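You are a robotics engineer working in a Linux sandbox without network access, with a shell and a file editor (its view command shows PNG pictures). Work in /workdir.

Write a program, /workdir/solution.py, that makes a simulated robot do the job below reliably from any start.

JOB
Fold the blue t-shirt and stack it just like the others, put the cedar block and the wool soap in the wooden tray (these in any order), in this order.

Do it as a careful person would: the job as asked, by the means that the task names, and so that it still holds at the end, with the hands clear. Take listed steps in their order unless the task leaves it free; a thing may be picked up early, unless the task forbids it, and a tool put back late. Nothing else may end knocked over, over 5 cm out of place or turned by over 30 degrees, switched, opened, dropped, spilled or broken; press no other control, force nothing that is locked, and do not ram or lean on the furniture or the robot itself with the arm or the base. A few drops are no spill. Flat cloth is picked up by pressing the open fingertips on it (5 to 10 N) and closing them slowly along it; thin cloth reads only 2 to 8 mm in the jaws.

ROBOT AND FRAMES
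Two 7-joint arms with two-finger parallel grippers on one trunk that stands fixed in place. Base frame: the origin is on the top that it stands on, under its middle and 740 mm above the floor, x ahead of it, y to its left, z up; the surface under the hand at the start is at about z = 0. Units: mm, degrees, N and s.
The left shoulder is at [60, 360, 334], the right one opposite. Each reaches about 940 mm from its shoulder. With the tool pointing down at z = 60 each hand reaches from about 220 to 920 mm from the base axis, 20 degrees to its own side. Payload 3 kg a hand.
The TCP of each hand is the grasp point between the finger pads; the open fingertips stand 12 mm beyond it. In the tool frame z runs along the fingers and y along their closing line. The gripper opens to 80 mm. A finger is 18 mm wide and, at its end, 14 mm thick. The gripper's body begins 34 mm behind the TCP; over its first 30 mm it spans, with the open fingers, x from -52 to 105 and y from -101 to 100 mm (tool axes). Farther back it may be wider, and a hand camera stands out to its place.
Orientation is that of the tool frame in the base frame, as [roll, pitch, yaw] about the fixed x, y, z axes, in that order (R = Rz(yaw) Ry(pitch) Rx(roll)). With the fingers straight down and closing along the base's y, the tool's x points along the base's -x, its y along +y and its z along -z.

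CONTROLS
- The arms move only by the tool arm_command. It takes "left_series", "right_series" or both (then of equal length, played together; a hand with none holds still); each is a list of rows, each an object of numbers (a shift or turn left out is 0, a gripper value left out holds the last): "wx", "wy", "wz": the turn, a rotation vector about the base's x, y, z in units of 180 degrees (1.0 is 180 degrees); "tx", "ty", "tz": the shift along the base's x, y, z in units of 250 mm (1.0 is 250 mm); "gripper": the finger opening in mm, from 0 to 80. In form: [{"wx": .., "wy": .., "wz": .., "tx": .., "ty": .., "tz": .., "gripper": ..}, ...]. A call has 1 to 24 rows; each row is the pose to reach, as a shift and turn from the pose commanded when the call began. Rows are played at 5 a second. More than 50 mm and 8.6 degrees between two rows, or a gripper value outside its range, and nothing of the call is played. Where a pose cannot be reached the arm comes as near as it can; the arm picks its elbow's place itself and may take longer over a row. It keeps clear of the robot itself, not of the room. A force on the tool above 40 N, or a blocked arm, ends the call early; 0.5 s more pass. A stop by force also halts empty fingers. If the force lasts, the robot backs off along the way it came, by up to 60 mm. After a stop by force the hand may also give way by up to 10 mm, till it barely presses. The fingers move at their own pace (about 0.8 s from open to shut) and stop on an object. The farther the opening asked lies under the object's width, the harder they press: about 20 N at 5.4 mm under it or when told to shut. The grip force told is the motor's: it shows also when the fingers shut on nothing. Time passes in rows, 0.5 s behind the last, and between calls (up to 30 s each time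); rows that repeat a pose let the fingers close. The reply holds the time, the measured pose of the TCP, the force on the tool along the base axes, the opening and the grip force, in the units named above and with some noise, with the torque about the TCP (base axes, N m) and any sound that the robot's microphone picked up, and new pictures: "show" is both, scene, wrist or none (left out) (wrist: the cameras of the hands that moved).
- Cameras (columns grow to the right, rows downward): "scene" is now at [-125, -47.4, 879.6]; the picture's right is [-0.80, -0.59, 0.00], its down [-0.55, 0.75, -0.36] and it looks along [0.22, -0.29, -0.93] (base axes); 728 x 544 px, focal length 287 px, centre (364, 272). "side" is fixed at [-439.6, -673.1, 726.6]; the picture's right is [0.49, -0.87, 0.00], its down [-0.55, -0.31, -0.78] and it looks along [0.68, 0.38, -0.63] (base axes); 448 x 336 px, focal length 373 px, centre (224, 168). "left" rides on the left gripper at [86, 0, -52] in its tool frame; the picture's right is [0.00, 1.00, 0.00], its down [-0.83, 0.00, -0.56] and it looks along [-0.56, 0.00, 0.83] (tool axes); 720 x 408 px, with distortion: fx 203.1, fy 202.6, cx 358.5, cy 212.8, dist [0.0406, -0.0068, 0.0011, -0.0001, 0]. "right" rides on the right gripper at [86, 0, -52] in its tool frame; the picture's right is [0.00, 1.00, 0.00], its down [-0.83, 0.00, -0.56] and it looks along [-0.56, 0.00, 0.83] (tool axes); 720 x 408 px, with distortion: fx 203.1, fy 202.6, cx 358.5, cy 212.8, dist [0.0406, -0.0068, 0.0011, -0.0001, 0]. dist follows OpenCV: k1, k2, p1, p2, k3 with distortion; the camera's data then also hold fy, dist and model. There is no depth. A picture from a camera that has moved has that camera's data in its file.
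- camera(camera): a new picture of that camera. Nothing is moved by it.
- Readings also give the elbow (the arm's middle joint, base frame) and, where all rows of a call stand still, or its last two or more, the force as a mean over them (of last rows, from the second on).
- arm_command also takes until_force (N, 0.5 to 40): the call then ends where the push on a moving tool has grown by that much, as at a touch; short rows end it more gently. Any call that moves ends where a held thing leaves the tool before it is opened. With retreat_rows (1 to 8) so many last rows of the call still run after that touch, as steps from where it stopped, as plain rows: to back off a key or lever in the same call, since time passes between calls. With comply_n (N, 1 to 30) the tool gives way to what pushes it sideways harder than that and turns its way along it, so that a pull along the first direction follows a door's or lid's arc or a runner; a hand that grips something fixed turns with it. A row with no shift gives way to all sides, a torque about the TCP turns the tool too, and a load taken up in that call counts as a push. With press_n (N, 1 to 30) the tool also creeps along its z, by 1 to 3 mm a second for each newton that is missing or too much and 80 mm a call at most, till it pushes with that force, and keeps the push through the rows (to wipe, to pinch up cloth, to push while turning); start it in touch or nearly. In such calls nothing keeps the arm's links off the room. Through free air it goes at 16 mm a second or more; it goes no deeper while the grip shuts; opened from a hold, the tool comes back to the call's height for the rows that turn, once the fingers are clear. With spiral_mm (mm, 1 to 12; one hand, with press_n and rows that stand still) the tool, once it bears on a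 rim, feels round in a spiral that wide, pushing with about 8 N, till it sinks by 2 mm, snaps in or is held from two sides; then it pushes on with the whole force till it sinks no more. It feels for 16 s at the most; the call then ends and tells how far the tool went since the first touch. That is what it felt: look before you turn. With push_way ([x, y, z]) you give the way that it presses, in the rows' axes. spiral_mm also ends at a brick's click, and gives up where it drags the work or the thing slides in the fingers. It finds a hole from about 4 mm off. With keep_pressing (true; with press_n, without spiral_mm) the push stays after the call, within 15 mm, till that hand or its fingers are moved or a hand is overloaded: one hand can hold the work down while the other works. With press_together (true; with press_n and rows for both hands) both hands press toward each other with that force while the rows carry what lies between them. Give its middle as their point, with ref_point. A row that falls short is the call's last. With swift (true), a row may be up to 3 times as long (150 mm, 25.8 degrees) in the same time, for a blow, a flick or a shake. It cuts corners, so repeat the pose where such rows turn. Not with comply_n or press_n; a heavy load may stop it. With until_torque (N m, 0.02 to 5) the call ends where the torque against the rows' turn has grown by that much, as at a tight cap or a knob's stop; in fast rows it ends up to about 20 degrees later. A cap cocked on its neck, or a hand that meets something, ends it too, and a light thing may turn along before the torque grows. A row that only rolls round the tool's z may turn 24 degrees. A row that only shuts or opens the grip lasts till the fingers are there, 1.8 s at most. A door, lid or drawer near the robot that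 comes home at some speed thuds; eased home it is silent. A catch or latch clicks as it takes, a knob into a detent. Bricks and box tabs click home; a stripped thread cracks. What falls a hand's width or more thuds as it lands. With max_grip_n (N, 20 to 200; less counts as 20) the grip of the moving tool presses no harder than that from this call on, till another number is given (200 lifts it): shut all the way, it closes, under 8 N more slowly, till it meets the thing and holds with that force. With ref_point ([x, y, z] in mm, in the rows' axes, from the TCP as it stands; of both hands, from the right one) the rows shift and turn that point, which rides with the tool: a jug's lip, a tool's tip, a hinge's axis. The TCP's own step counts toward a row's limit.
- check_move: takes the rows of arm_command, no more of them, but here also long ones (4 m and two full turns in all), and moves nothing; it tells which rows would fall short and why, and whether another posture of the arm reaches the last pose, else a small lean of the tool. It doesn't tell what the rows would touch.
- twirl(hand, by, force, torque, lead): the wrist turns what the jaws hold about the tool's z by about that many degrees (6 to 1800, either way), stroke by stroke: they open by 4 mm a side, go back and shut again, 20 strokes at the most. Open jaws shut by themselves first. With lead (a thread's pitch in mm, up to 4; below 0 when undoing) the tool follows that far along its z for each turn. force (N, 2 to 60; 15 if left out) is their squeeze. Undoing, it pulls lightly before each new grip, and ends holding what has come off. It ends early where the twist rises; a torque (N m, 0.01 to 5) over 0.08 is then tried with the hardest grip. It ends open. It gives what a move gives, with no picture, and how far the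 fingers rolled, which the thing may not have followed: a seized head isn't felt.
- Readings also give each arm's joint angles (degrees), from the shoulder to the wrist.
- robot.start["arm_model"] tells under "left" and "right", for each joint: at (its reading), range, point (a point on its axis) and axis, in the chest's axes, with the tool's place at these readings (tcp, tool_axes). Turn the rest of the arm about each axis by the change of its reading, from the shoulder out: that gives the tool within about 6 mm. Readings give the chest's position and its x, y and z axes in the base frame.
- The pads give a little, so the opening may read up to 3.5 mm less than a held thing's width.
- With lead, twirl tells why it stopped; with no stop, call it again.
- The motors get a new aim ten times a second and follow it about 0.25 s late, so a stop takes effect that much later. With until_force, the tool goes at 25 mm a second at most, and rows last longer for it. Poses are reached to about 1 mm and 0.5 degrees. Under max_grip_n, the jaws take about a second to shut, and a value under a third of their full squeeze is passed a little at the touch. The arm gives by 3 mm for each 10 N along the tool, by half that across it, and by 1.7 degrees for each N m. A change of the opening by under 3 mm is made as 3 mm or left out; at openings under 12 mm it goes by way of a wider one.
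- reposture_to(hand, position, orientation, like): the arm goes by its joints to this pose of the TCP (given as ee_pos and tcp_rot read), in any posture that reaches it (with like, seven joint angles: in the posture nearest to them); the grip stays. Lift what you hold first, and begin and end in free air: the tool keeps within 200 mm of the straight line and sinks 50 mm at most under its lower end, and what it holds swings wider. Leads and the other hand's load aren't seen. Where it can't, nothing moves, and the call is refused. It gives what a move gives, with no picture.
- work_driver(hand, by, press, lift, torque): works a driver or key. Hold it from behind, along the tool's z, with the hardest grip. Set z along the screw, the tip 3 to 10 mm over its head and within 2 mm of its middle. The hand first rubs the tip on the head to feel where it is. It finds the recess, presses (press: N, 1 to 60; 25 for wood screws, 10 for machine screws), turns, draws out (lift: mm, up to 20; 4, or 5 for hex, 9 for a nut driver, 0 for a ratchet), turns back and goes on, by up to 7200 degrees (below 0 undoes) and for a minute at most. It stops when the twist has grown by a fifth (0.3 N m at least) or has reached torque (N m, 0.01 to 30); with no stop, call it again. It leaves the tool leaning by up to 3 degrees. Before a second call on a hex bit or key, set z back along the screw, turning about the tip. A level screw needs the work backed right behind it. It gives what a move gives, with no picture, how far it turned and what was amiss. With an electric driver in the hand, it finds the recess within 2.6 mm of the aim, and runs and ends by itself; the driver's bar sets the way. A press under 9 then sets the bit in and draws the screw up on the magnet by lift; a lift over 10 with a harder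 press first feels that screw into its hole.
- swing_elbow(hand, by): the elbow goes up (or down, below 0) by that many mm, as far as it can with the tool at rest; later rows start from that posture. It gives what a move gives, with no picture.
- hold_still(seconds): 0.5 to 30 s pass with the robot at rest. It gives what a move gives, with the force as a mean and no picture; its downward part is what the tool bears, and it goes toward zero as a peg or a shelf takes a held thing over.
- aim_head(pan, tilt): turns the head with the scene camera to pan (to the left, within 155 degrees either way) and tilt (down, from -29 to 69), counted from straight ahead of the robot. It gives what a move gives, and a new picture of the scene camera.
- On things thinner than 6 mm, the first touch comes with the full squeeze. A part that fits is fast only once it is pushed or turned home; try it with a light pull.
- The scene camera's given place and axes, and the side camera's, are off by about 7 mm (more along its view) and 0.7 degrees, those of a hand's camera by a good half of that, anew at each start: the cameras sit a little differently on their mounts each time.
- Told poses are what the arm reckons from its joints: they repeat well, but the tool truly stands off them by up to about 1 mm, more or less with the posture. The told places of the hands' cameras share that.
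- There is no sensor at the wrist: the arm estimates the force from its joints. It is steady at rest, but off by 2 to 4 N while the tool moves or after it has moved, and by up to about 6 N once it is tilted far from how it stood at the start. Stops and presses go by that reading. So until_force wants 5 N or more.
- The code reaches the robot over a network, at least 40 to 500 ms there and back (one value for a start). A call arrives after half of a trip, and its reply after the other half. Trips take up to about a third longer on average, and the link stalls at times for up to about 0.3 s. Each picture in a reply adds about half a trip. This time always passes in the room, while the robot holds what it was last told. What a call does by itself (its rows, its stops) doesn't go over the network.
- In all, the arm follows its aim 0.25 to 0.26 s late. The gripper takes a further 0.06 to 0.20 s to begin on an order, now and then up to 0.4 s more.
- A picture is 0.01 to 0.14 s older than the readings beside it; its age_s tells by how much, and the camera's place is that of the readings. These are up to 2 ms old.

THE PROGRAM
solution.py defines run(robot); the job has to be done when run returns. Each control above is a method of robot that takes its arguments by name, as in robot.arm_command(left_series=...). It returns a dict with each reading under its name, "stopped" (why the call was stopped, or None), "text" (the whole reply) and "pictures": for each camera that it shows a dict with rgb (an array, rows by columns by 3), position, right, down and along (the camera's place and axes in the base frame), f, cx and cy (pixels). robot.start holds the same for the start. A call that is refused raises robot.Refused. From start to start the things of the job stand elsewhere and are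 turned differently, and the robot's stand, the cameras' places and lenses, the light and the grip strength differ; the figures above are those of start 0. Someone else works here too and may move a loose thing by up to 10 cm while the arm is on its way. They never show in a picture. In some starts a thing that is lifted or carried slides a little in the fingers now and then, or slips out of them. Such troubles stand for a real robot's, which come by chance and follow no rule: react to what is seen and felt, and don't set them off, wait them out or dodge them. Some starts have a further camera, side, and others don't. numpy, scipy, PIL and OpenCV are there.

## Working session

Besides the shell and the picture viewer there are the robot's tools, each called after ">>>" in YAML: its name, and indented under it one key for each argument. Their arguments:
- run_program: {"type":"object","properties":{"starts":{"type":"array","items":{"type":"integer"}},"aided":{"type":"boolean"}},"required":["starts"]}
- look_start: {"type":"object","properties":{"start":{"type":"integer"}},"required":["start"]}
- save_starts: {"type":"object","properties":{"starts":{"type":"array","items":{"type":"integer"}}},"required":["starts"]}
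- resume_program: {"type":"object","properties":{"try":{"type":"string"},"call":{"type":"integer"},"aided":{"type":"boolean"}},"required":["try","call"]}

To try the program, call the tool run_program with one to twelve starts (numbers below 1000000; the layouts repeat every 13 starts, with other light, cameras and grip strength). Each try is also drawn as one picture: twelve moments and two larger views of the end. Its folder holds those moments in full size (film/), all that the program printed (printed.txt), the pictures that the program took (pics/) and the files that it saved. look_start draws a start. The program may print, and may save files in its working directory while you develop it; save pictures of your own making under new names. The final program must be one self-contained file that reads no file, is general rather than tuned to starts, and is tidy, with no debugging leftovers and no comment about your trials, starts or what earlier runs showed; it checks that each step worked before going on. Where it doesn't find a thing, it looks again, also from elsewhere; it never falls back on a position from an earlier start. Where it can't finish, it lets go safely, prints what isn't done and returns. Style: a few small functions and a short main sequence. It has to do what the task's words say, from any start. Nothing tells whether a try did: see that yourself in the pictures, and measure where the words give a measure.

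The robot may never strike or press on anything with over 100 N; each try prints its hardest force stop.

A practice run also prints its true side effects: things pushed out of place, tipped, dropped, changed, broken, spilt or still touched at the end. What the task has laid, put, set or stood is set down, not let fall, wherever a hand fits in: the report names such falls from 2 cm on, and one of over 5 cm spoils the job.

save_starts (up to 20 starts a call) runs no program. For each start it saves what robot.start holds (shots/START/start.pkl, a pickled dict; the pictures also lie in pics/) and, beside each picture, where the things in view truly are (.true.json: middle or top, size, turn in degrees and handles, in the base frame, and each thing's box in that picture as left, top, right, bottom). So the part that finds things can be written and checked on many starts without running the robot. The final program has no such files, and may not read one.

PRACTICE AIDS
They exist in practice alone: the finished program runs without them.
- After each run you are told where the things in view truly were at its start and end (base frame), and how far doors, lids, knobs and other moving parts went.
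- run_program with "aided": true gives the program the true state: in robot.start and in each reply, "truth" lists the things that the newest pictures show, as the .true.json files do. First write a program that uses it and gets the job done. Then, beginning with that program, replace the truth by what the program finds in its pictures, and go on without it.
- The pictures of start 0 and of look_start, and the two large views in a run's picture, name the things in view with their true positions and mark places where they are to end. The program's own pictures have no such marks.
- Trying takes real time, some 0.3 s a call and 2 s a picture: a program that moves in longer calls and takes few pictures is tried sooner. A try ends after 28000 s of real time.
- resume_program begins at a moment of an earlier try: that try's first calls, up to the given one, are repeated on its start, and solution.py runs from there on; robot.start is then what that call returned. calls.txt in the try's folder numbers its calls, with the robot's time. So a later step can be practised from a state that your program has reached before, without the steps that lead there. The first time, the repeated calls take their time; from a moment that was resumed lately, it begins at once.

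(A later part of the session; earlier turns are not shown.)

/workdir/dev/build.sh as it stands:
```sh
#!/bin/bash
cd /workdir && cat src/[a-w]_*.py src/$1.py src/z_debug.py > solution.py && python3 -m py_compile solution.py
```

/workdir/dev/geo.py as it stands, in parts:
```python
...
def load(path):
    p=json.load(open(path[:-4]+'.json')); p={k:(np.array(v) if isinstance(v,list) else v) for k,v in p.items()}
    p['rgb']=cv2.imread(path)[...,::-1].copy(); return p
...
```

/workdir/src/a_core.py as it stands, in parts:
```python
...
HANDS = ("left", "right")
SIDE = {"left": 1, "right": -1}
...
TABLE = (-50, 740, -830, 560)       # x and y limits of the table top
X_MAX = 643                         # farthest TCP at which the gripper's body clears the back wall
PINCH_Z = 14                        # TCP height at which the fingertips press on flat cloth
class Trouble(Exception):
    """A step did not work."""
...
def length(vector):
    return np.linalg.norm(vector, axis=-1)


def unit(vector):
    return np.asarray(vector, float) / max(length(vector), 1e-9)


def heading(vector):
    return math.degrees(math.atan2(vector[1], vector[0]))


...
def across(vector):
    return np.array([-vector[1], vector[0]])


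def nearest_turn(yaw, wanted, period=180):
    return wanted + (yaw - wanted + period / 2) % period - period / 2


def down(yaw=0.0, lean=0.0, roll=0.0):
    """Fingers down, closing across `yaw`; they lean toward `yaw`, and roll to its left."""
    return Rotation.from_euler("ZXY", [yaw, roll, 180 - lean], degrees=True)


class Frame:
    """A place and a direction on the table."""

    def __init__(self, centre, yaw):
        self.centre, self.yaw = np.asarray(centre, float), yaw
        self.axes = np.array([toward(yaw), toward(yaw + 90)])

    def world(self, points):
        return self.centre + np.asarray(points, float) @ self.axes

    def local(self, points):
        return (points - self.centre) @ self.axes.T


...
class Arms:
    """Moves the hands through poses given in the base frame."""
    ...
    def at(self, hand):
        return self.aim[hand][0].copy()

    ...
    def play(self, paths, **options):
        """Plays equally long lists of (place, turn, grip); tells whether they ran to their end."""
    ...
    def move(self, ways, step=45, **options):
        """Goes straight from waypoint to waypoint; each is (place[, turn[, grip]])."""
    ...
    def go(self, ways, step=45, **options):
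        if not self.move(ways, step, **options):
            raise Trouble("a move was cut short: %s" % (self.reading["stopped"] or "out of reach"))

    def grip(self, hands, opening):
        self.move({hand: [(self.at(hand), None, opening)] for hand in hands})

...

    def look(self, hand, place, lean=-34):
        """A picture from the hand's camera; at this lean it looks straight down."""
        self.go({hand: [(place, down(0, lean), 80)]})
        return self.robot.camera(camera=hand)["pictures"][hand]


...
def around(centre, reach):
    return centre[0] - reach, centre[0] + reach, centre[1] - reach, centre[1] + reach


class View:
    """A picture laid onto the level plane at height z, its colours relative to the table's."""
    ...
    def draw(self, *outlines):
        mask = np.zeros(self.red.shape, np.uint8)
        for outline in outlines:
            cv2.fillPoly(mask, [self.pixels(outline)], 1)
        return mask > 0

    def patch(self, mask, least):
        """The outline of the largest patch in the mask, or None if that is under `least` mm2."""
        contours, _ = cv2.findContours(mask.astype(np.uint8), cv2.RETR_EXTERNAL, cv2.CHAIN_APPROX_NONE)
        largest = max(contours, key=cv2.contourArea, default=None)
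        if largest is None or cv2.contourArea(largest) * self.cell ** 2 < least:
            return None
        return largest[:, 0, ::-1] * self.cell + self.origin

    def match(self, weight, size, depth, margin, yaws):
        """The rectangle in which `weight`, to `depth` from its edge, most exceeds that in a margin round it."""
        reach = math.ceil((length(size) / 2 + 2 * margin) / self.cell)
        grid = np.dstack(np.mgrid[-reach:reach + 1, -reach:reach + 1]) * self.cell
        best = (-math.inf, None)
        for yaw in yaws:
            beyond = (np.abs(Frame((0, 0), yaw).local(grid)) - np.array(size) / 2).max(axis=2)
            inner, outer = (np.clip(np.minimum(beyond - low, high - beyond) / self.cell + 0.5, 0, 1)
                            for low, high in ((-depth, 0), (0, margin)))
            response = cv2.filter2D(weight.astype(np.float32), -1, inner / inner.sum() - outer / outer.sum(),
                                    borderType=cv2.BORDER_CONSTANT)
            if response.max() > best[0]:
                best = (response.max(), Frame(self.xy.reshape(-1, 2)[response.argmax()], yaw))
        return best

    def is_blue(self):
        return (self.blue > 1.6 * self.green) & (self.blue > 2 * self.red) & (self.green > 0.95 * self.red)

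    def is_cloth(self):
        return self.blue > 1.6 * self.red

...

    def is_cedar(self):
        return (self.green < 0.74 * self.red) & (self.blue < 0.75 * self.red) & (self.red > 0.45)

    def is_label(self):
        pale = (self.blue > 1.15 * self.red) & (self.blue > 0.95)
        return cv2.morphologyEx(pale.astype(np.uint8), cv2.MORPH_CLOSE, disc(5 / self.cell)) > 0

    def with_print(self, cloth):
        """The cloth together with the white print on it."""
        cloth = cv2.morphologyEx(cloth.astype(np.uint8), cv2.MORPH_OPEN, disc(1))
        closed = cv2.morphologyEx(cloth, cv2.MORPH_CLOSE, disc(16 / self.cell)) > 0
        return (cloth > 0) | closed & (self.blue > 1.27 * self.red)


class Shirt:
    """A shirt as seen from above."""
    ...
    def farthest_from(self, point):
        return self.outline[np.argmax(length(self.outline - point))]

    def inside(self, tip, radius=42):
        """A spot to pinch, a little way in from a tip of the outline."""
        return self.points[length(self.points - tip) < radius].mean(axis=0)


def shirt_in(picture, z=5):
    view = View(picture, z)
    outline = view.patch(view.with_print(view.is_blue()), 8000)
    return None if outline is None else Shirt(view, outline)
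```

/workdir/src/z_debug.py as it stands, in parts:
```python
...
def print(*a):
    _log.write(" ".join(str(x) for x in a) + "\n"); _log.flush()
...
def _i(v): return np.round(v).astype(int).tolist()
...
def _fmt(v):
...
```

View /workdir/pics/t.png

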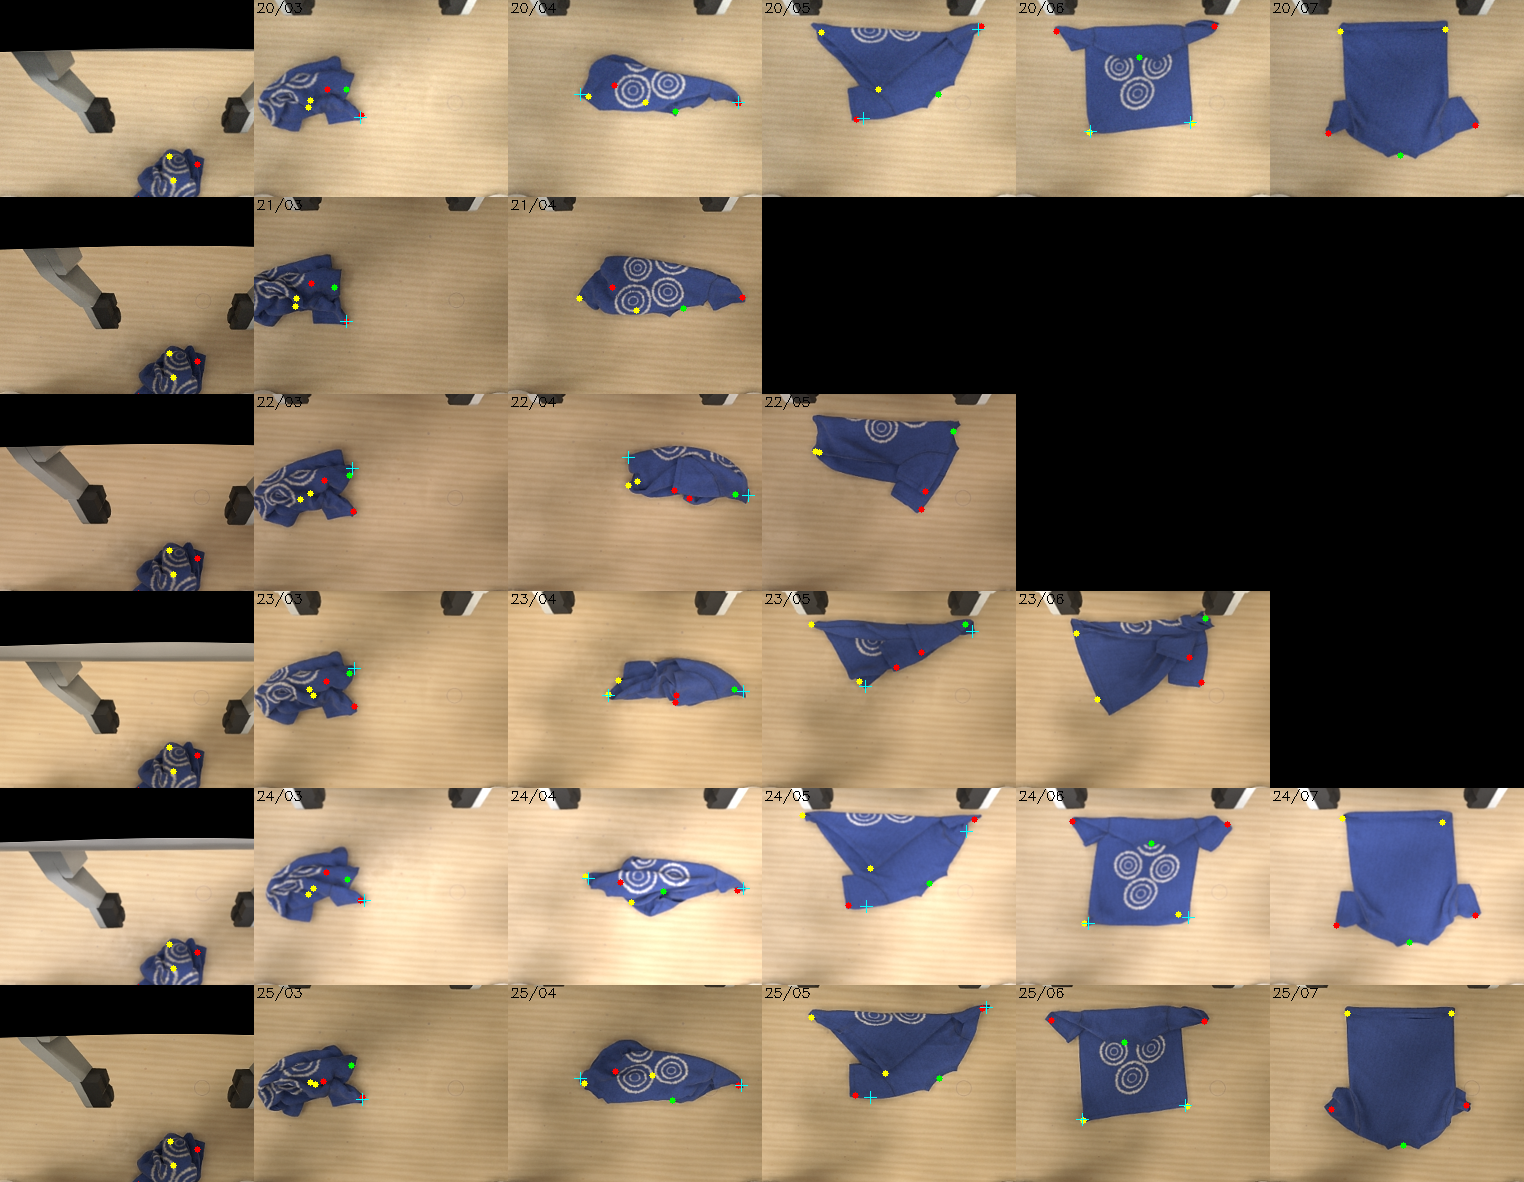

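```bash
cd /workdir; python3 - <<'EOF'
s=open('src/a_core.py').read()
old=s[s.index('    def match(self'):s.index('    def is_blue(self)')]
new='''    def match(self, weight, size, depth, margin, yaws):
        """The rectangle in which `weight`, to `depth` from its edge, most exceeds that in a margin round it."""
        reach = math.ceil((length(size) / 2 + margin) / self.cell)
        grid = np.dstack(np.mgrid[-reach:reach + 1, -reach:reach + 1]) * self.cell
        centres = self.xy[reach:-reach, reach:-reach].reshape(-1, 2)
        found = []
        for yaw in yaws:
            beyond = (np.abs(Frame((0, 0), yaw).local(grid)) - np.array(size) / 2).max(axis=2)
            inner, outer = (np.clip(np.minimum(beyond - low, high - beyond) / self.cell + 0.5, 0, 1)
                            for low, high in ((-depth, 0), (0, margin)))
            kernel = inner / inner.sum() - outer / outer.sum()
            response = cv2.matchTemplate(weight.astype(np.float32), kernel.astype(np.float32), cv2.TM_CCORR)
            found.append((response.max(), Frame(centres[response.argmax()], yaw)))
        return max(found, key=lambda pair: pair[0])

'''
s=s.replace(old,new)
old=s[s.index('    def is_cedar(self'):s.index('    def is_label(self)')]
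new='''    def is_cedar(self):
        return np.clip((0.9 - self.green / self.red) / 0.18, 0, 1) * (self.blue < 0.8 * self.red) * (self.red > 0.5)

'''
s=s.replace(old,new)
s=s.replace('''    def with_print(self''','''    def dark_lines(self):
        shade = np.log(self.red)
        return np.clip(cv2.GaussianBlur(shade, (0, 0), 8 / self.cell) - shade, -0.1, 0.1)

    def with_print(self''')
s=s.replace('''X_MAX = 643 ''','''BASES = {"left": (60, 360), "right": (60, -360)}
X_MAX = 643 ''')
s=s.replace('''class Frame:''','''def reaches(hand, spots):
    far = length(np.asarray(spots) - BASES[hand])
    return (far > 280) & (far < 790) & (np.asarray(spots)[..., 0] < X_MAX + 25)


class Frame:''')
s=s.replace('''    def look(self, hand''','''    def clear(self):
        """Sets down whatever the hands hold, and parks them."""
        for hand in HANDS:
            if 0.6 < self.width(hand) < 12 and self.at(hand)[2] > 100:
                self.move({hand: [([*self.at(hand)[:2], 100],)]}, step=30)
        self.move({hand: [(self.at(hand), None, min(self.width(hand) + 16, 80))] for hand in HANDS})
        self.park(*HANDS)

    def look(self, hand''')
s=s[:s.index('def shirt_in(')].rstrip()+'\n'
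open('src/a_core.py','w').write(s)
EOF
cat > src/b_unfold.py <<'EOF'


def see_shirt(arms, first=(510, 0, 420), z=5):
    """Finds the blue shirt with the left hand's camera."""
    arms.park("right")
    for place in (first, (330, 0, 450), (450, 250, 450), (450, -200, 450)):
        view = View(arms.look("left", place, -22), z)
        outline = view.patch(view.with_print(view.is_blue()), 8000)
        if outline is not None:
            arms.park("left")
            return Shirt(view, outline)
    raise Trouble("the blue shirt is not in sight")


# ---------------------------------------------------------------- holding cloth

def holding(arms, hands):
    return all(arms.width(hand) > 0.6 for hand in hands)


def abreast(middle, span, z, yaw=0, roll=0):
    """Poses of both hands side by side across `yaw`, their cameras outward."""
    return {hand: ([*Frame(middle, yaw).world((0, SIDE[hand] * span / 2)), z],
                   down(yaw - 90 * SIDE[hand], 4 * (span < 200), roll * SIDE[hand])) for hand in HANDS}


def together(*stages):
    return {hand: [stage[hand] for stage in stages] for hand in HANDS}


def pinch(arms, spots, opening=46, heights=(PINCH_Z,)):
    """Presses the open fingertips on the cloth and shuts them; spots: hand -> (xy, turn)."""
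    arms.go({hand: [([*xy, heights[0] + 110], turn, opening), ([*xy, heights[0] + 35],)]
             for hand, (xy, turn) in spots.items()})
    for z in heights:
        arms.move({hand: [([*xy, z], None, opening)] * 2 for hand, (xy, _) in spots.items()}, step=14)
        arms.grip(spots, 0)
        if holding(arms, spots):
            return
        arms.move({hand: [(arms.at(hand) + [0, 0, 10], None, opening)] * 4 for hand in spots})
    raise Trouble("the fingers shut on nothing")


def scoop(arms, spots, z=PINCH_Z, opening=42):
    """One finger pins the cloth, the other sweeps its edge in; spots: hand -> (xy, turn, outward)."""
    def pose(hand, gap, height):
        xy, turn, outward = spots[hand]
        return [*(xy + outward * (gap + 3) / 2), height], turn, gap

    for hand in spots:
        arms.go({hand: [pose(hand, opening, z + 130)]})
    arms.go({hand: [pose(hand, opening, z + 35)] for hand in spots})
    arms.move({hand: [pose(hand, opening, z)] * 2 for hand in spots}, step=14)
    arms.play({hand: [pose(hand, gap, z) for gap in np.linspace(opening, 0, 7)[1:]] for hand in spots})
    arms.grip(spots, 0)
    if not holding(arms, spots):
        raise Trouble("the fingers missed the cloth's edge")


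def let_go(arms, ways, sweep=30, opening=18):
    """Opens a little and draws each hand off along its way, which lays the pinched edge flat."""
    steps = ((3, 0, 14), (8, 0, opening), (sweep, 0, opening), (sweep, 110, opening))
    arms.move({hand: [(arms.at(hand) + [*(way * far), up], None, grip) for far, up, grip in steps]
               for hand, way in ways.items()}, step=20)


def pull_taut(arms, middle, z, yaw=0):
    """Draws the hands apart till the cloth between them is taut; gives an easy span."""
    arms.move(together(abreast(middle, 500, z, yaw)), until_force=7)
    return length(arms.at("left") - arms.at("right")) - 14


def check_hold(arms, hands=HANDS):
    if not holding(arms, hands):
        raise Trouble("the shirt slipped out")


# ---------------------------------------------------------------- opening the shirt out

# Half of a t-shirt's outline as (across, up from the hem): hem, armpit, sleeve, shoulder, collar.
HALF_SHIRT = np.array([(0, 0), (160, 0), (160, 262), (196, 258), (238, 340), (140, 398), (48, 445), (0, 432)], float)
SHIRT = np.vstack([HALF_SHIRT, HALF_SHIRT[-2:0:-1] * (-1, 1)])


def drag_out(arms, hand, spot, yaw, side, **how):
    """Hangs the shirt from one spot and draws it out across the table; gives where that spot ends."""
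    pinch(arms, {hand: (spot, down(nearest_turn(yaw, -30 * SIDE[hand])))}, **how)
    arms.go({hand: [([max(spot[0], 260), spot[1], 260],), ([420, -110 * side, 560], down())]})
    low = 12 + 4 * arms.width(hand)
    arms.go({hand: [([420, -110 * side, 480],), ([420, 240 * side, 60 + low],), ([420, 280 * side, low],)]})
    check_hold(arms, [hand])
    let_go(arms, {hand: np.array([0, side])})
    return [np.array([420, 300 * side])]


def spread(arms, spots, drop):
    """Lifts the shirt by two spots, pulls it taut and lays it down away from the robot; gives where they end."""
    right, left = sorted(spots, key=lambda spot: spot[1])
    middle, span, yaw = (left + right) / 2, length(left - right), heading(left - right) - 90
    pinch(arms, {hand: (place[:2], turn) for hand, (place, turn) in abreast(middle, span, 0, yaw).items()})
    top, span = drop + 50, min(span - 15, 440)
    arms.go(together(abreast(middle, span, 120, yaw), abreast((400, 0), span, top)))
    span = pull_taut(arms, (400, 0), top)
    start = (640 - drop, 0)
    arms.go(together(abreast((400, 0), span, top), abreast(start, span, top), abreast(start, span, top)))
    check_hold(arms)
    arms.go(together(abreast(start, span, drop), abreast((565, 0), span, 65), abreast((610, 0), span, 20)), step=35)
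    let_go(arms, dict.fromkeys(HANDS, np.array([1, 0])))
    return [np.array([630, side * span / 2]) for side in (1, -1)]


def fold_fit(shirt, held):
    """Finds by which two points a t-shirt that lies like this was held, and where its outline then is."""
    middle, span = np.mean(held, axis=0), length(held[0] - held[1])
    ring = np.vstack([SHIRT, SHIRT[:1]])
    along = np.r_[0, np.cumsum(length(np.diff(ring, axis=0)))]
    stops = np.union1d(along[:-1], np.arange(0, along[-1], 35))
    holds = np.c_[np.interp(stops, along, ring[:, 0]), np.interp(stops, along, ring[:, 1])]
    behind = shirt.view.xy[..., 0] < middle[0] + 10
    best = (0, None, None)
    for a in holds[holds[:, 0] >= 0]:
        for b in holds[np.abs(length(holds - a) - span - 40) < 45]:
            for sign in (1, -1):
                flat = (SHIRT - (a + b) / 2) @ np.c_[across(unit(b - a)), unit(b - a) * sign]
                mask = shirt.view.draw(middle + flat, middle + flat * (-1, 1)) & behind
                score = (mask & shirt.mask).sum() / (mask | shirt.mask).sum()
                if score > best[0]:
                    best = (score, middle + np.c_[-np.abs(flat[:, 0]), flat[:, 1]], np.array([a, b]))
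    return best


def spot_near(shirt, guess, outward):
    """A spot to pinch at the tip of the outline that lies near `guess` and points outward."""
    offset = shirt.outline - guess
    return shirt.inside(shirt.outline[np.argmax(offset @ unit(outward) - length(offset) ** 2 / 160)])


def free_tip(shirt, start):
    """A tip of the outline that is pointed, within reach and far from `start`."""
    tips = shirt.outline[::2]
    bulk = np.array([(length(shirt.points[::4] - tip) < 60).sum() for tip in tips]) * 4 * shirt.view.cell ** 2
    near = reaches("left", tips) | reaches("right", tips)
    return tips[np.argmax(length(tips - start) - bulk / 40 + 1000 * near)]


def can_spread(spots):
    right, left = sorted(spots, key=lambda spot: spot[1])
    return length(left - right) > 240 and left[1] - right[1] > 120 and reaches("left", left) and reaches("right", right)


def pull_further(arms, shirt, held):
    """One pull toward the shirt lying flat: by a diagonal, by the sleeves, then by the hem."""
    score, outline, holds = fold_fit(shirt, held) if len(held) == 2 else (0, None, None)
    if score > 0.7:
        sleeves = [spot_near(shirt, outline[tip], outline[tip] - outline[pit]) for tip, pit in ((4, 2), (10, 12))]
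        hem = [spot_near(shirt, outline[tip], unit(outline[tip] - outline[0]) + unit(outline[tip] - outline[pit]))
               for tip, pit in ((1, 2), (13, 12))]
        by_sleeves, by_hem = holds[:, 1].min() > 200, holds[:, 1].max() < 60
        if (by_sleeves or by_hem) and by_sleeves != (shirt.print_area > 3000):
            return drag_out(arms, "left", max(sleeves, key=lambda spot: spot[1]), 0, -1)
        spots, drop = (hem, 445) if by_sleeves or by_hem else (sleeves, 330)
        if can_spread(spots):
            return spread(arms, spots, drop)
    tip = free_tip(shirt, held[0] if len(held) == 1 else shirt.centre)
    ends = [tip, shirt.farthest_from(tip)]
    spots = [shirt.inside(end) for end in ends]
    if len(held) == 1 and length(ends[0] - ends[1]) > 440 and can_spread(spots):
        return spread(arms, spots, 330)
    hand = max(HANDS, key=lambda hand: (reaches(hand, tip), SIDE[hand] * (tip - shirt.centre)[1]))
    return drag_out(arms, hand, spots[0], heading(tip - spots[0]), SIDE[hand])


def loosen(arms, shirt):
    """Takes the top layer of a heap, so that the rest falls open."""
    shirt = see_shirt(arms, (shirt.centre[0] + 80, shirt.centre[1], 330), 30)
    hand = "left" if reaches("left", shirt.centre) else "right"
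    return drag_out(arms, hand, shirt.centre, -60 * SIDE[hand], SIDE[hand], opening=70, heights=(72, 45, 16))


def open_out(arms):
    """Gets the shirt to lie flat and face down, its hem away from the robot."""
    shirt, held = see_shirt(arms, (380, -40, 420)), []
    for _ in range(16):
        try:
            heaped = not held and length(shirt.outline - shirt.centre).max() < 170
            held = loosen(arms, shirt) if heaped else pull_further(arms, shirt, held)
        except Trouble:
            arms.clear()
            held = []
        shirt = see_shirt(arms)
        if len(held) == 2 and Layout(shirt).is_flat():
            return shirt
    raise Trouble("the shirt could not be laid flat")
EOF
cat > src/c_fold.py <<'EOF'


# ---------------------------------------------------------------- folding

FOLDED = np.array([229, 182])       # length and width of a folded shirt


class Layout:
    """A shirt that lies lengthwise ahead of the robot; its frame is at the middle of the far end."""

    def __init__(self, shirt, stretch=(40, 200)):
        self.shirt, self.frame = shirt, Frame(shirt.centre, 0)
        for _ in range(3):
            u, v = self.frame.local(shirt.points).T
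            end = np.median([u[np.abs(v - across_) < 5].max(initial=0) for across_ in range(-60, 61, 10)])
            rows = end - np.arange(*stretch, 10)
            bands = [v[np.abs(u - row) < 5] for row in rows]
            edges = np.array([(band.min(), band.max()) if band.size else (0, 0) for band in bands])
            slope, middle = np.polyfit(rows - end, edges.mean(axis=1), 1)
            self.frame = Frame(self.frame.world((end, middle)), self.frame.yaw + math.degrees(math.atan(slope)))
        self.widths = edges[:, 1] - edges[:, 0]
        self.outline = self.frame.local(shirt.outline)
        self.length = -self.outline[:, 0].min()

    def sleeve(self, side):
        """The outermost point beside the chest."""
        upper = self.outline[self.outline[:, 0] < -0.5 * self.length]
        return upper[np.argmax(upper @ (-0.2, side))]

    def is_flat(self):
        return (self.shirt.print_area < 600 and self.length > 385 and abs(self.frame.yaw) < 15
                and 290 < self.widths.min() and self.widths.max() < 345
                and all(side * self.sleeve(side)[1] > 178 for side in (1, -1)))


def arc(start, end, count):
    """Points on a low arch from start to end."""
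    rise = 0.4 * length(np.subtract(end, start)[:2])
    return [start + np.subtract(end, start) * (1 - math.cos(angle)) / 2 + [0, 0, rise * math.sin(angle)]
            for angle in np.linspace(0, math.pi, count + 1)[1:]]


def fold_over(arms, ends, z, count):
    """Carries what the hands hold over an arch to these places."""
    paths = {hand: [(place, arms.aim[hand][1], None) for place in arc(arms.at(hand), [*end, z], count)]
             for hand, end in ends.items()}
    if not arms.play(paths):
        raise Trouble("a fold was cut short")
    check_hold(arms, ends)


def stretch_sleeves(arms, flat):
    """Draws both sleeves out from under the body."""
    left, right = (flat.shirt.inside(flat.frame.world(flat.sleeve(side)), 36) for side in (1, -1))
    middle, span, yaw = (left + right) / 2, length(left - right), heading(left - right) - 90
    pinch(arms, {hand: (place[:2], turn) for hand, (place, turn) in abreast(middle, span, 0, yaw).items()}, 40)
    middle, yaw = flat.frame.world((100 - flat.length, 0)), flat.frame.yaw
    arms.go(together(abreast(middle, span, 50, yaw)), step=15)
    span = pull_taut(arms, middle, 50, yaw)
    arms.go(together(abreast(middle, span, 50, yaw), abreast(middle, span, 18, yaw)), step=15)
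    let_go(arms, {hand: flat.frame.axes[1] * SIDE[hand] for hand in HANDS})


def fold_side(arms, shirt, frame, near):
    """Folds one side in: its own hand takes the sleeve, the other the corner of the hem."""
    side, far = SIDE[near], HANDS[near == "left"]
    outline = frame.local(shirt.outline) * (1, side)
    cuff = outline[(outline[:, 0] < -220) & (outline[:, 1] > outline[:, 1].max() - 40)]
    row = cuff[:, 0].mean()
    pads = {near: (row, outline[np.abs(outline[:, 0] - row) < 6, 1].max() - 22),
            far: (-22, outline[np.abs(outline[:, 0] + 35) < 10, 1].max() - 24)}
    outward = frame.axes[1] * side
    scoop(arms, {hand: (frame.world((u, v * side)), down(frame.yaw), outward) for hand, (u, v) in pads.items()})
    fold_over(arms, {hand: frame.world((u, (FOLDED[1] - v) * side)) for hand, (u, v) in pads.items()}, 24, 14)
    let_go(arms, dict.fromkeys(HANDS, -outward), opening=26)
    arms.park(far, near)


def fold_in_half(arms, strip):
    """Lays the hem over onto the shoulders."""
    frame, pad = strip.frame, -26
    span = strip.widths.mean() - 46
    scoop(arms, {hand: (place[:2], turn, frame.axes[0])
                 for hand, (place, turn) in abreast(frame.world((pad, 0)), span, 0, frame.yaw).items()}, 15)
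    landing = frame.world((2 * (FOLDED[0] - strip.length) - pad + 8, 0))
    fold_over(arms, {hand: place[:2] for hand, (place, _) in abreast(landing, span, 0, frame.yaw).items()}, 38, 18)
    let_go(arms, dict.fromkeys(HANDS, -frame.axes[0]), sweep=40, opening=26)


def fold(arms):
    """Leaves the shirt folded on the table, chest down, the fold away from the robot."""
    stretch_sleeves(arms, Layout(open_out(arms)))
    shirt = see_shirt(arms)
    frame = Layout(shirt).frame
    for hand in HANDS:
        fold_side(arms, shirt, frame, hand)
        shirt = see_shirt(arms)
    fold_in_half(arms, Layout(shirt, (40, 360)))
    return Layout(see_shirt(arms, (430, 0, 300), 12), (30, 170))
EOF
cat > src/d_tray.py <<'EOF'


# ---------------------------------------------------------------- the tray and the pile

TRAY_INSIDE = np.array([258, 288])
TRAY_RIM, TRAY_FLOOR, PILE_TOP = 22, 6, 48
TRAY_Y_MIN = -635                   # nearest that the tray's middle may be to the side wall for a hand to fit in


def see_tray(arms, near):
    """Finds the tray by the cloth in it and by its rim; gives its frame and the picture."""
    for shift in ((60, 0), (160, 60), (160, 260), (300, 60)):
        place = np.minimum(np.add(near, shift), (500, 0))
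        picture = arms.look("right", [*place, 330], -26)
        view = View(picture, PILE_TOP, around(near, 320))
        outline = view.patch(view.with_print(view.is_cloth() & (view.blue < 1.6 * view.green)) if False else view.with_print(view.is_cloth()), 20000)
        if outline is None:
            continue
        view = View(picture, TRAY_RIM, around(outline.mean(axis=0), 265), 1.5)
        score, tray = view.match(view.dark_lines(), TRAY_INSIDE, 5, 5, np.arange(-20, 20.1, 1))
        if score > 0.05:
            return tray, picture
    raise Trouble("the tray is not in sight")


def extent(picture, frame, z, kind):
    """The least and the greatest coordinates, in the frame, of the cloth of this kind there."""
    view = View(picture, z, around(frame.centre, 220), 1.5)
    outline = view.patch(view.with_print(kind(view)), 15000)
    if outline is None:
        raise Trouble("no shirt lies in the tray")
    return np.percentile(frame.local(outline), (1.5, 98.5), axis=0)


def slide_tray(arms, tray, way, lean=0):
    """Takes the tray by its wall beside the pile and slides its middle along the way."""
    hold = tray.world((TRAY_INSIDE[0] / 2 + 3, -99))
    arms.go({"right": [([*hold, 200], down(tray.yaw - 90, lean), 36), ([*hold, 55],)]})
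    arms.go({"right": [([*hold, TRAY_RIM + 2],)]}, step=12, until_force=10)
    arms.grip(["right"], 0)
    if not 1 < arms.width("right") < 10:
        raise Trouble("the fingers missed the tray's wall")
    arms.go({"right": [([*(hold - tray.centre + stop), TRAY_RIM + 2],) for stop in way]}, step=14)
    arms.grip(["right"], 26)
    arms.go({"right": [([*arms.at("right")[:2], 200],)]})


def lay_on_pile(arms, span, edge):
    """Lowers the hanging shirt, collar first; `edge` is the middle of the pile's near edge."""
    stages = [abreast(edge.world((u, 0)), span, PILE_TOP + z, edge.yaw, roll)
              for u, z, roll in ((235, 280, 0), (235, 280, 0), (235, 280, 0), (225, 225, 0), (165, 190, 0), (85, 120, 8), (40, 65, 12), (20, 30, 12))]
    arms.go(together(*stages[:3]), step=25)
    check_hold(arms)
    arms.go(together(*stages[3:]), step=15)
    let_go(arms, dict.fromkeys(HANDS, -edge.axes[0]), opening=34)


def stack(arms, packet, edge):
    """Lifts the folded shirt by its fold and lays it chest up on the pile."""
    frame, span = packet.frame, 140
    scoop(arms, {hand: (place[:2], turn, frame.axes[0])
                 for hand, (place, turn) in abreast(frame.world((-30, 0)), span, 0, frame.yaw).items()}, 18, 44)
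    arms.go(together(*(abreast(frame.world((u, 0)), span, z, frame.yaw)
                       for u, z in ((-35, 70), (-80, 150), (-140, 230), (-140, PILE_TOP + 280)))), step=25)
    lay_on_pile(arms, span, edge)
    arms.park("left")


def stack_in_tray(arms, packet):
    """Slides the tray to where both hands reach it, stacks the shirt and slides the tray back."""
    home, _ = see_tray(arms, (150, -620))
    lane = min(home.centre[1], TRAY_Y_MIN - 10)
    way = [(home.centre[0] + 15, lane), (320, lane), (340, -450), (474, packet.shirt.outline[:, 1].min() - 190)]
    slide_tray(arms, home, way)
    tray, picture = see_tray(arms, way[-1])
    low, high = extent(picture, tray, PILE_TOP - 8, View.is_cloth)
    middle = (low + high) / 2
    arms.park("right")
    stack(arms, packet, Frame(tray.world(middle - (FOLDED[0] / 2, 0)), tray.yaw))
    tray, picture = see_tray(arms, tray.centre)
    print(low, high, extent(picture, tray, PILE_TOP + 12, View.is_blue))
    end = (home.centre[0], max(home.centre[1], TRAY_Y_MIN))
    slide_tray(arms, tray, [way[2], (320, TRAY_Y_MIN - 5), (end[0] + 15, TRAY_Y_MIN - 5), end], -7)
    return end
EOF
cat > src/e_things.py <<'EOF'


# ---------------------------------------------------------------- the block and the soap

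THINGS = {"cedar block": (np.array([50, 30]), View.is_cedar), "wool soap": (np.array([56, 36]), View.is_label)}
THING_TOP, THING_HOLD, THING_LEAN = 20, 18, -7
ASIDE = {"cedar block": (590, -600), "wool soap": (590, -700)}


def things_in(picture, near, floor=0):
    view = View(picture, floor + THING_TOP - 2, around(near, 230), 1.5)
    found = {name: view.match(kind(view), size, 20, 8, np.arange(0, 180, 5)) for name, (size, kind) in THINGS.items()}
    return {name: frame for name, (score, frame) in found.items() if score > 0.55}


def see_things(arms, name, near):
    """Finds the named thing, then looks at it from close above; gives all that this look shows."""
    for place in (near, (400, -480), (550, -650), (400, -300), (330, -680)):
        found = things_in(arms.look("right", [*place, 260], -14), place)
        if name in found:
            place = found[name].centre
            found = things_in(arms.look("right", [*place, 130], -14), place)
            if name in found:
                return found
    raise Trouble("the %s is not in sight" % name)


def pick(arms, name, near):
    """Takes the thing by its ends, or by its sides where the other one is in the way."""
    for _ in range(3):
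        found = see_things(arms, name, near)
        thing, size = found.pop(name), THINGS[name][0]
        tips = thing.world([(size[0] / 2 + 18, 0), (-size[0] / 2 - 18, 0)])
        axis = int(any((np.abs(frame.local(tips)) < THINGS[other][0] / 2 + 14).all(axis=1).any()
                       for other, frame in found.items()))
        turn = down(nearest_turn(thing.yaw + 90 - 90 * axis, -20), THING_LEAN)
        near, opening = thing.centre, min(size[axis] + 26, 80)
        arms.go({"right": [([*near, 90], turn, opening), ([*near, 50],)]})
        if arms.move({"right": [([*near, THING_HOLD],)]}, step=12, until_force=10):
            arms.grip(["right"], 0)
            if abs(arms.width("right") - size[axis] + 1) < 6:
                return
        arms.grip(["right"], opening)
        arms.go({"right": [([*near, 130],)]})
    raise Trouble("the %s could not be taken" % name)


def carry(arms, way, yaw, floor, rise):
    """Carries the held thing low along the way and sets it down; tells whether it stayed in the hand."""
    width, z = arms.width("right"), THING_HOLD + rise
    turn = down(yaw, THING_LEAN)
    kept = arms.move({"right": [([*arms.at("right")[:2], z],), *(([*stop, z], turn) for stop in way)]}, step=25)
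    kept &= arms.width("right") > width - 5
    if kept:
        arms.move({"right": [([*way[-1], floor + THING_HOLD],)]}, step=10, until_force=7)
    arms.grip(["right"], min(width + 16, 80))
    arms.go({"right": [([*arms.at("right")[:2], 150],)]})
    return kept


def set_aside(arms):
    """Clears the tray's way."""
    for name, place in ASIDE.items():
        near = (380, -470)
        for _ in range(3):
            pick(arms, name, near)
            if carry(arms, [place], 0, 0, 30):
                break
            near = arms.at("right")[:2]
        else:
            raise Trouble("the %s could not be moved" % name)


def put_in_tray(arms, name, tray, along):
    """Sets the thing down beside the pile."""
    near = ASIDE[name]
    for _ in range(3):
        pick(arms, name, near)
        way = [tray.world((u, -100)) for u in (260, along)]
        if carry(arms, way, tray.yaw - 90, TRAY_FLOOR, TRAY_RIM + 8):
            return
        near = arms.at("right")[:2]
    raise Trouble("the %s is not in the tray" % name)
EOF
cat > src/f_main.py <<'EOF'


# ---------------------------------------------------------------- the job

def run(robot):
    arms = Arms(robot)
    arms.park("right", "left")
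    packet = fold(arms)
    set_aside(arms)
    tray, _ = see_tray(arms, stack_in_tray(arms, packet))
    put_in_tray(arms, "cedar block", tray, -35)
    put_in_tray(arms, "wool soap", tray, 60)
    see_tray(arms, tray.centre)
    arms.park("right")
EOF
sed -i 's/view.with_print(view.is_cloth() & (view.blue < 1.6 \* view.green)) if False else //' src/d_tray.py
cat > src/x_all.py <<'EOF'

TRACED = "see_shirt Layout_ pinch scoop pull_taut drag_out spread fold_fit free_tip loosen open_out stretch_sleeves fold_side fold_in_half fold see_tray extent slide_tray stack things_in pick carry"
EOF
cat >> src/z_debug.py <<'EOF'
_li = Layout.__init__
def _dli(self, *a, **k):
    _li(self, *a, **k)
    print("  layout", _fmt(self.frame), "len %.0f" % self.length, "widths", _i(self.widths[::3]), "print", self.shirt.print_area, "sleeves", _i(self.sleeve(1)), _i(self.sleeve(-1)))
Layout.__init__ = _dli
EOF
dev/build.sh x_all
cat > dev/t1.py <<'EOF'
import sys,glob,pickle,time,os; sys.path.insert(0,'/workdir/dev')
for f in sorted(glob.glob('/workdir/src/[a-w]_*.py')): exec(open(f).read())
np.set_printoptions(precision=1,suppress=True)
def tr(d,n): return [t for t in d['truth'] if t['name']==n]
class A:
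    def __init__(s,p): s.p=p
    def look(s,*a,**k): return s.p
    def park(s,*a): pass
for d in sorted(glob.glob('/workdir/runs/016*')):
    a=pickle.load(open(d+'/look01.pkl','rb')); b=pickle.load(open(d+'/look02.pkl','rb'))
    t0=time.time()
    out=['%s %s'%(n[:5],f.centre-tr(a,n)[0]['centre'][:2]) for n,f in things_in(a['pic'],(380,-470)).items()]
    f,p=see_tray(A(b['pic']),(150,-620)); t=tr(b,'wooden tray')[0]
    view = View(p, TRAY_RIM, around(f.centre, 265), 1.5)
    sc=view.match(view.dark_lines(), TRAY_INSIDE, 5, 5, [f.yaw])[0]; sc2=view.match(view.dark_lines(), TRAY_INSIDE, 5, 5, [f.yaw+12])[0]
    out.append('tray %.3f %.3f %s %.1f'%(sc,sc2,f.centre-t['centre'][:2],nearest_turn(f.yaw-t['yaw'],0,90)))
    e=extent(p,f,40,View.is_cloth); out.append('pile %s %s'%(e[1]-e[0],f.world(e.mean(0))-tr(b,'folded teal t-shirt')[0]['centre'][:2]))
    print(d[-2:],*out,'%.1fs'%(time.time()-t0))
for d in sorted(glob.glob('/workdir/runs/015*')):
    for k in (3,4,5,6,7):
        if not os.path.exists(d+'/look%02d.pkl'%k): continue
        a=pickle.load(open(d+'/look%02d.pkl'%k,'rb')); s=see_shirt(A(a['pic'])); t=tr(a,'blue tie-dyed t-shirt')[0]
        if k in(3,4):
            tip=free_tip(s,np.array([420,300 if k==3 else -300])); print(d[-2:],k,tip,length(np.array(t['own_corners'])[:,:2]-tip),length(tip-s.farthest_from(tip)))
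        else:
            L=Layout(s); print(d[-2:],k,L.is_flat(),L.frame.centre,round(L.frame.yaw,1),round(L.length),L.widths[::4],s.print_area,L.sleeve(1),L.sleeve(-1))
EOF
python3 dev/t1.py
```

```text
32 cedar [ 4.  -5.5] wool  [ 1.5 -6.5] tray 0.067 0.019 [  3.5 -24.3] 1.0 pile [209.3 175.2] [ 1.7 -4.3] 1.4s
33 cedar [-2. -2.] wool  [-2.5  0.5] tray 0.129 0.017 [-3.5 -0.8] 0.0 pile [216.4 181.3] [-5.5  1. ] 1.3s
34 cedar [ 0.  -3.5] wool  [-1.5 -2.5] tray 0.063 0.016 [ 3.2 -7.7] 1.0 pile [209.3 174.6] [-3.1 -0.9] 1.4s
35 cedar [ 0.5 -4.5] wool  [-2. -1.] tray 0.095 0.023 [-0.9 -1.1] 0.0 pile [210.3 177. ] [-2.3 -0.6] 1.6s
36 cedar [ 4.5 -7. ] wool  [ 1.5 -4.5] tray 0.059 0.021 [ 2.5 -9.1] 1.0 pile [210.7 176.3] [ 0.4 -3.5] 1.4s
37 cedar [-0.5  0. ] wool  [-1.5  3. ] tray 0.153 0.017 [-3.1  2. ] 1.0 pile [215.5 179.5] [-4.3  2.5] 1.4s
38 cedar [ 0.5 -7. ] wool  [-1.  -5.5] tray 0.091 0.015 [ -0.6 -26.9] 0.0 pile [212.1 176.4] [-2.5 -3.8] 1.6s
39 cedar [-0.5 -2.5] wool  [ 0.5 -1. ] tray 0.107 0.014 [-2.   0.6] 0.0 pile [217.5 183.4] [-4.8  2.8] 1.6s
20 3 [368.  62.] [158.9 156.5   7.2 129.7] 304.381339769704
20 4 [436. 162.] [ 24.3 195.5 473.7 105.5] 474.51027386137804
20 5 False [624.1 -34.9] -0.9 264 [444. 380. 326. 292.] 2060.0 [-234.4  145.4] [-135.6 -163.2]
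20 6 False [666.5  51.6] 8.9 339 [272.1 402.6 363.7 316.7] 8064.0 [-320.2  155.9] [-337.1 -145.1]
20 7 True [652.5   9. ] 1.9 404 [310.1 304.4 304.4 304.4] 0.0 [-315.7  211.6] [-308.6 -238.9]
21 3 [346. 104.] [159.8 164.6   2.2 154.4] 323.82711436814554
21 4 [428. 166.] [ 12.  177.6 489.1 100. ] 490.2611548960411
22 3 [364.  80.] [165.9 142.8   5.4 131.7] 303.2094985319556
22 4 [534.  16.] [ 79.4  89.1 171.2 220.9] 375.04666376332426
22 5 False [584.6 216.6] 79.7 419 [139.2 152.8 165.  169.4] 2276.0 [-334.5  159.4] [-406.9 -124.2]
23 3 [364.  78.] [131.9 148.6   9.  119.5] 300.6725793949292
23 4 [408.  78.] [  3.6  54.1 201.1 204. ] 404.0792001575929
23 5 False [573.5 -74. ] -80.7 291 [142.7 167.1 180.9 210.9] 1108.0 [-283.9   97.7] [-168.6 -113.8]
23 6 False [614.1 -21.8] -21.2 287 [407.8 394.6 374.6 268. ] 680.0 [-144.6  173.2] [-143.5  -83.8]
24 3 [384.  50.] [166.9 155.   10.  141.6] 290.4961273407961
24 4 [446. 138.] [ 12.7 144.1 447.1  94.5] 464.8440598738463
24 5 False [628.7 -25.7] -2.6 274 [434. 386. 332. 284.] 1212.0 [-259.3  142.3] [-141.9 -154.8]
24 6 False [641.3 -51.6] -15.4 375 [462.  414.2 304.3 302.3] 10020.0 [-371.5  123.1] [-275.6 -163.8]
24 7 True [648.3  -3.7] 5.2 400 [313.4 312.  311.4 309.8] 0.0 [-310.5  212.4] [-322.9 -214.2]
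25 3 [378.  54.] [149.6 164.1   6.3 128.9] 312.03204963593083
25 4 [438. 162.] [ 17.7 216.3 472.4 106.7] 482.4147593098702
25 5 False [634.9 -62.1] -5.2 262 [436.5 390.4 332.3 324.8] 1328.0 [-257.9  153.5] [-135.2 -158.7]
25 6 False [664.5  81.7] 14.9 350 [478.  378.3 338.3 306.3] 7888.0 [-313.5  184.9] [-317.7 -134.7]
25 7 True [650.1  -7.4] 1.8 418 [314.4 316.1 314.4 312.4] 0.0 [-288.9  230.7] [-306.6 -198.9]
```

```bash
cd /workdir; python3 - <<'EOF'
s=open('src/d_tray.py').read()
s=s.replace('''        view = View(picture, TRAY_RIM, around(outline.mean(axis=0), 265), 1.5)
        score, tray = view.match(view.dark_lines(), TRAY_INSIDE, 5, 5, np.arange(-20, 20.1, 1))
        if score > 0.05:''','''        view = View(picture, TRAY_RIM, around(outline.mean(axis=0), 265))
        lines = view.dark_lines()
        score, tray = max((view.match(lines, TRAY_INSIDE * scale, 5, 5, range(-15, 16))
                           for scale in np.arange(0.94, 1.04, 0.015)), key=lambda pair: pair[0])
        if score > 0.06:''')
open('src/d_tray.py','w').write(s)
EOF
python3 dev/t1.py | head -8; dev/build.sh x_all
```

```text
32 cedar [ 4.  -5.5] wool  [ 1.5 -6.5] tray 0.068 0.019 [ 5.  -3.8] 1.0 pile [209.3 176.2] [ 1.7 -4.1] 4.5s
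33 cedar [-2. -2.] wool  [-2.5  0.5] tray 0.128 0.017 [-3.5 -0.3] 0.0 pile [216.3 181.5] [-5.5  1.3] 4.3s
34 cedar [ 0.  -3.5] wool  [-1.5 -2.5] tray 0.063 0.016 [-0.3 -0.7] 1.0 pile [208.6 175.4] [-3.1 -0.6] 4.3s
35 cedar [ 0.5 -4.5] wool  [-2. -1.] tray 0.095 0.023 [ 0.1 -2.1] 0.0 pile [211.5 175.5] [-2.2 -0.9] 4.1s
36 cedar [ 4.5 -7. ] wool  [ 1.5 -4.5] tray 0.059 0.021 [ 4.  -2.1] 0.0 pile [210.  175.5] [ 0.  -2.3] 4.1s
37 cedar [-0.5  0. ] wool  [-1.5  3. ] tray 0.155 0.017 [-3.1  3. ] 1.0 pile [215.6 179.6] [-4.3  2.8] 4.2s
38 cedar [ 0.5 -7. ] wool  [-1.  -5.5] tray 0.090 0.015 [-0.6 -5.4] 0.0 pile [212.2 176.6] [-2.5 -3.4] 4.5s
39 cedar [-0.5 -2.5] wool  [ 0.5 -1. ] tray 0.108 0.014 [-2.  -0.4] 0.0 pile [217.6 183.9] [-4.8  2.7] 4.3s
```

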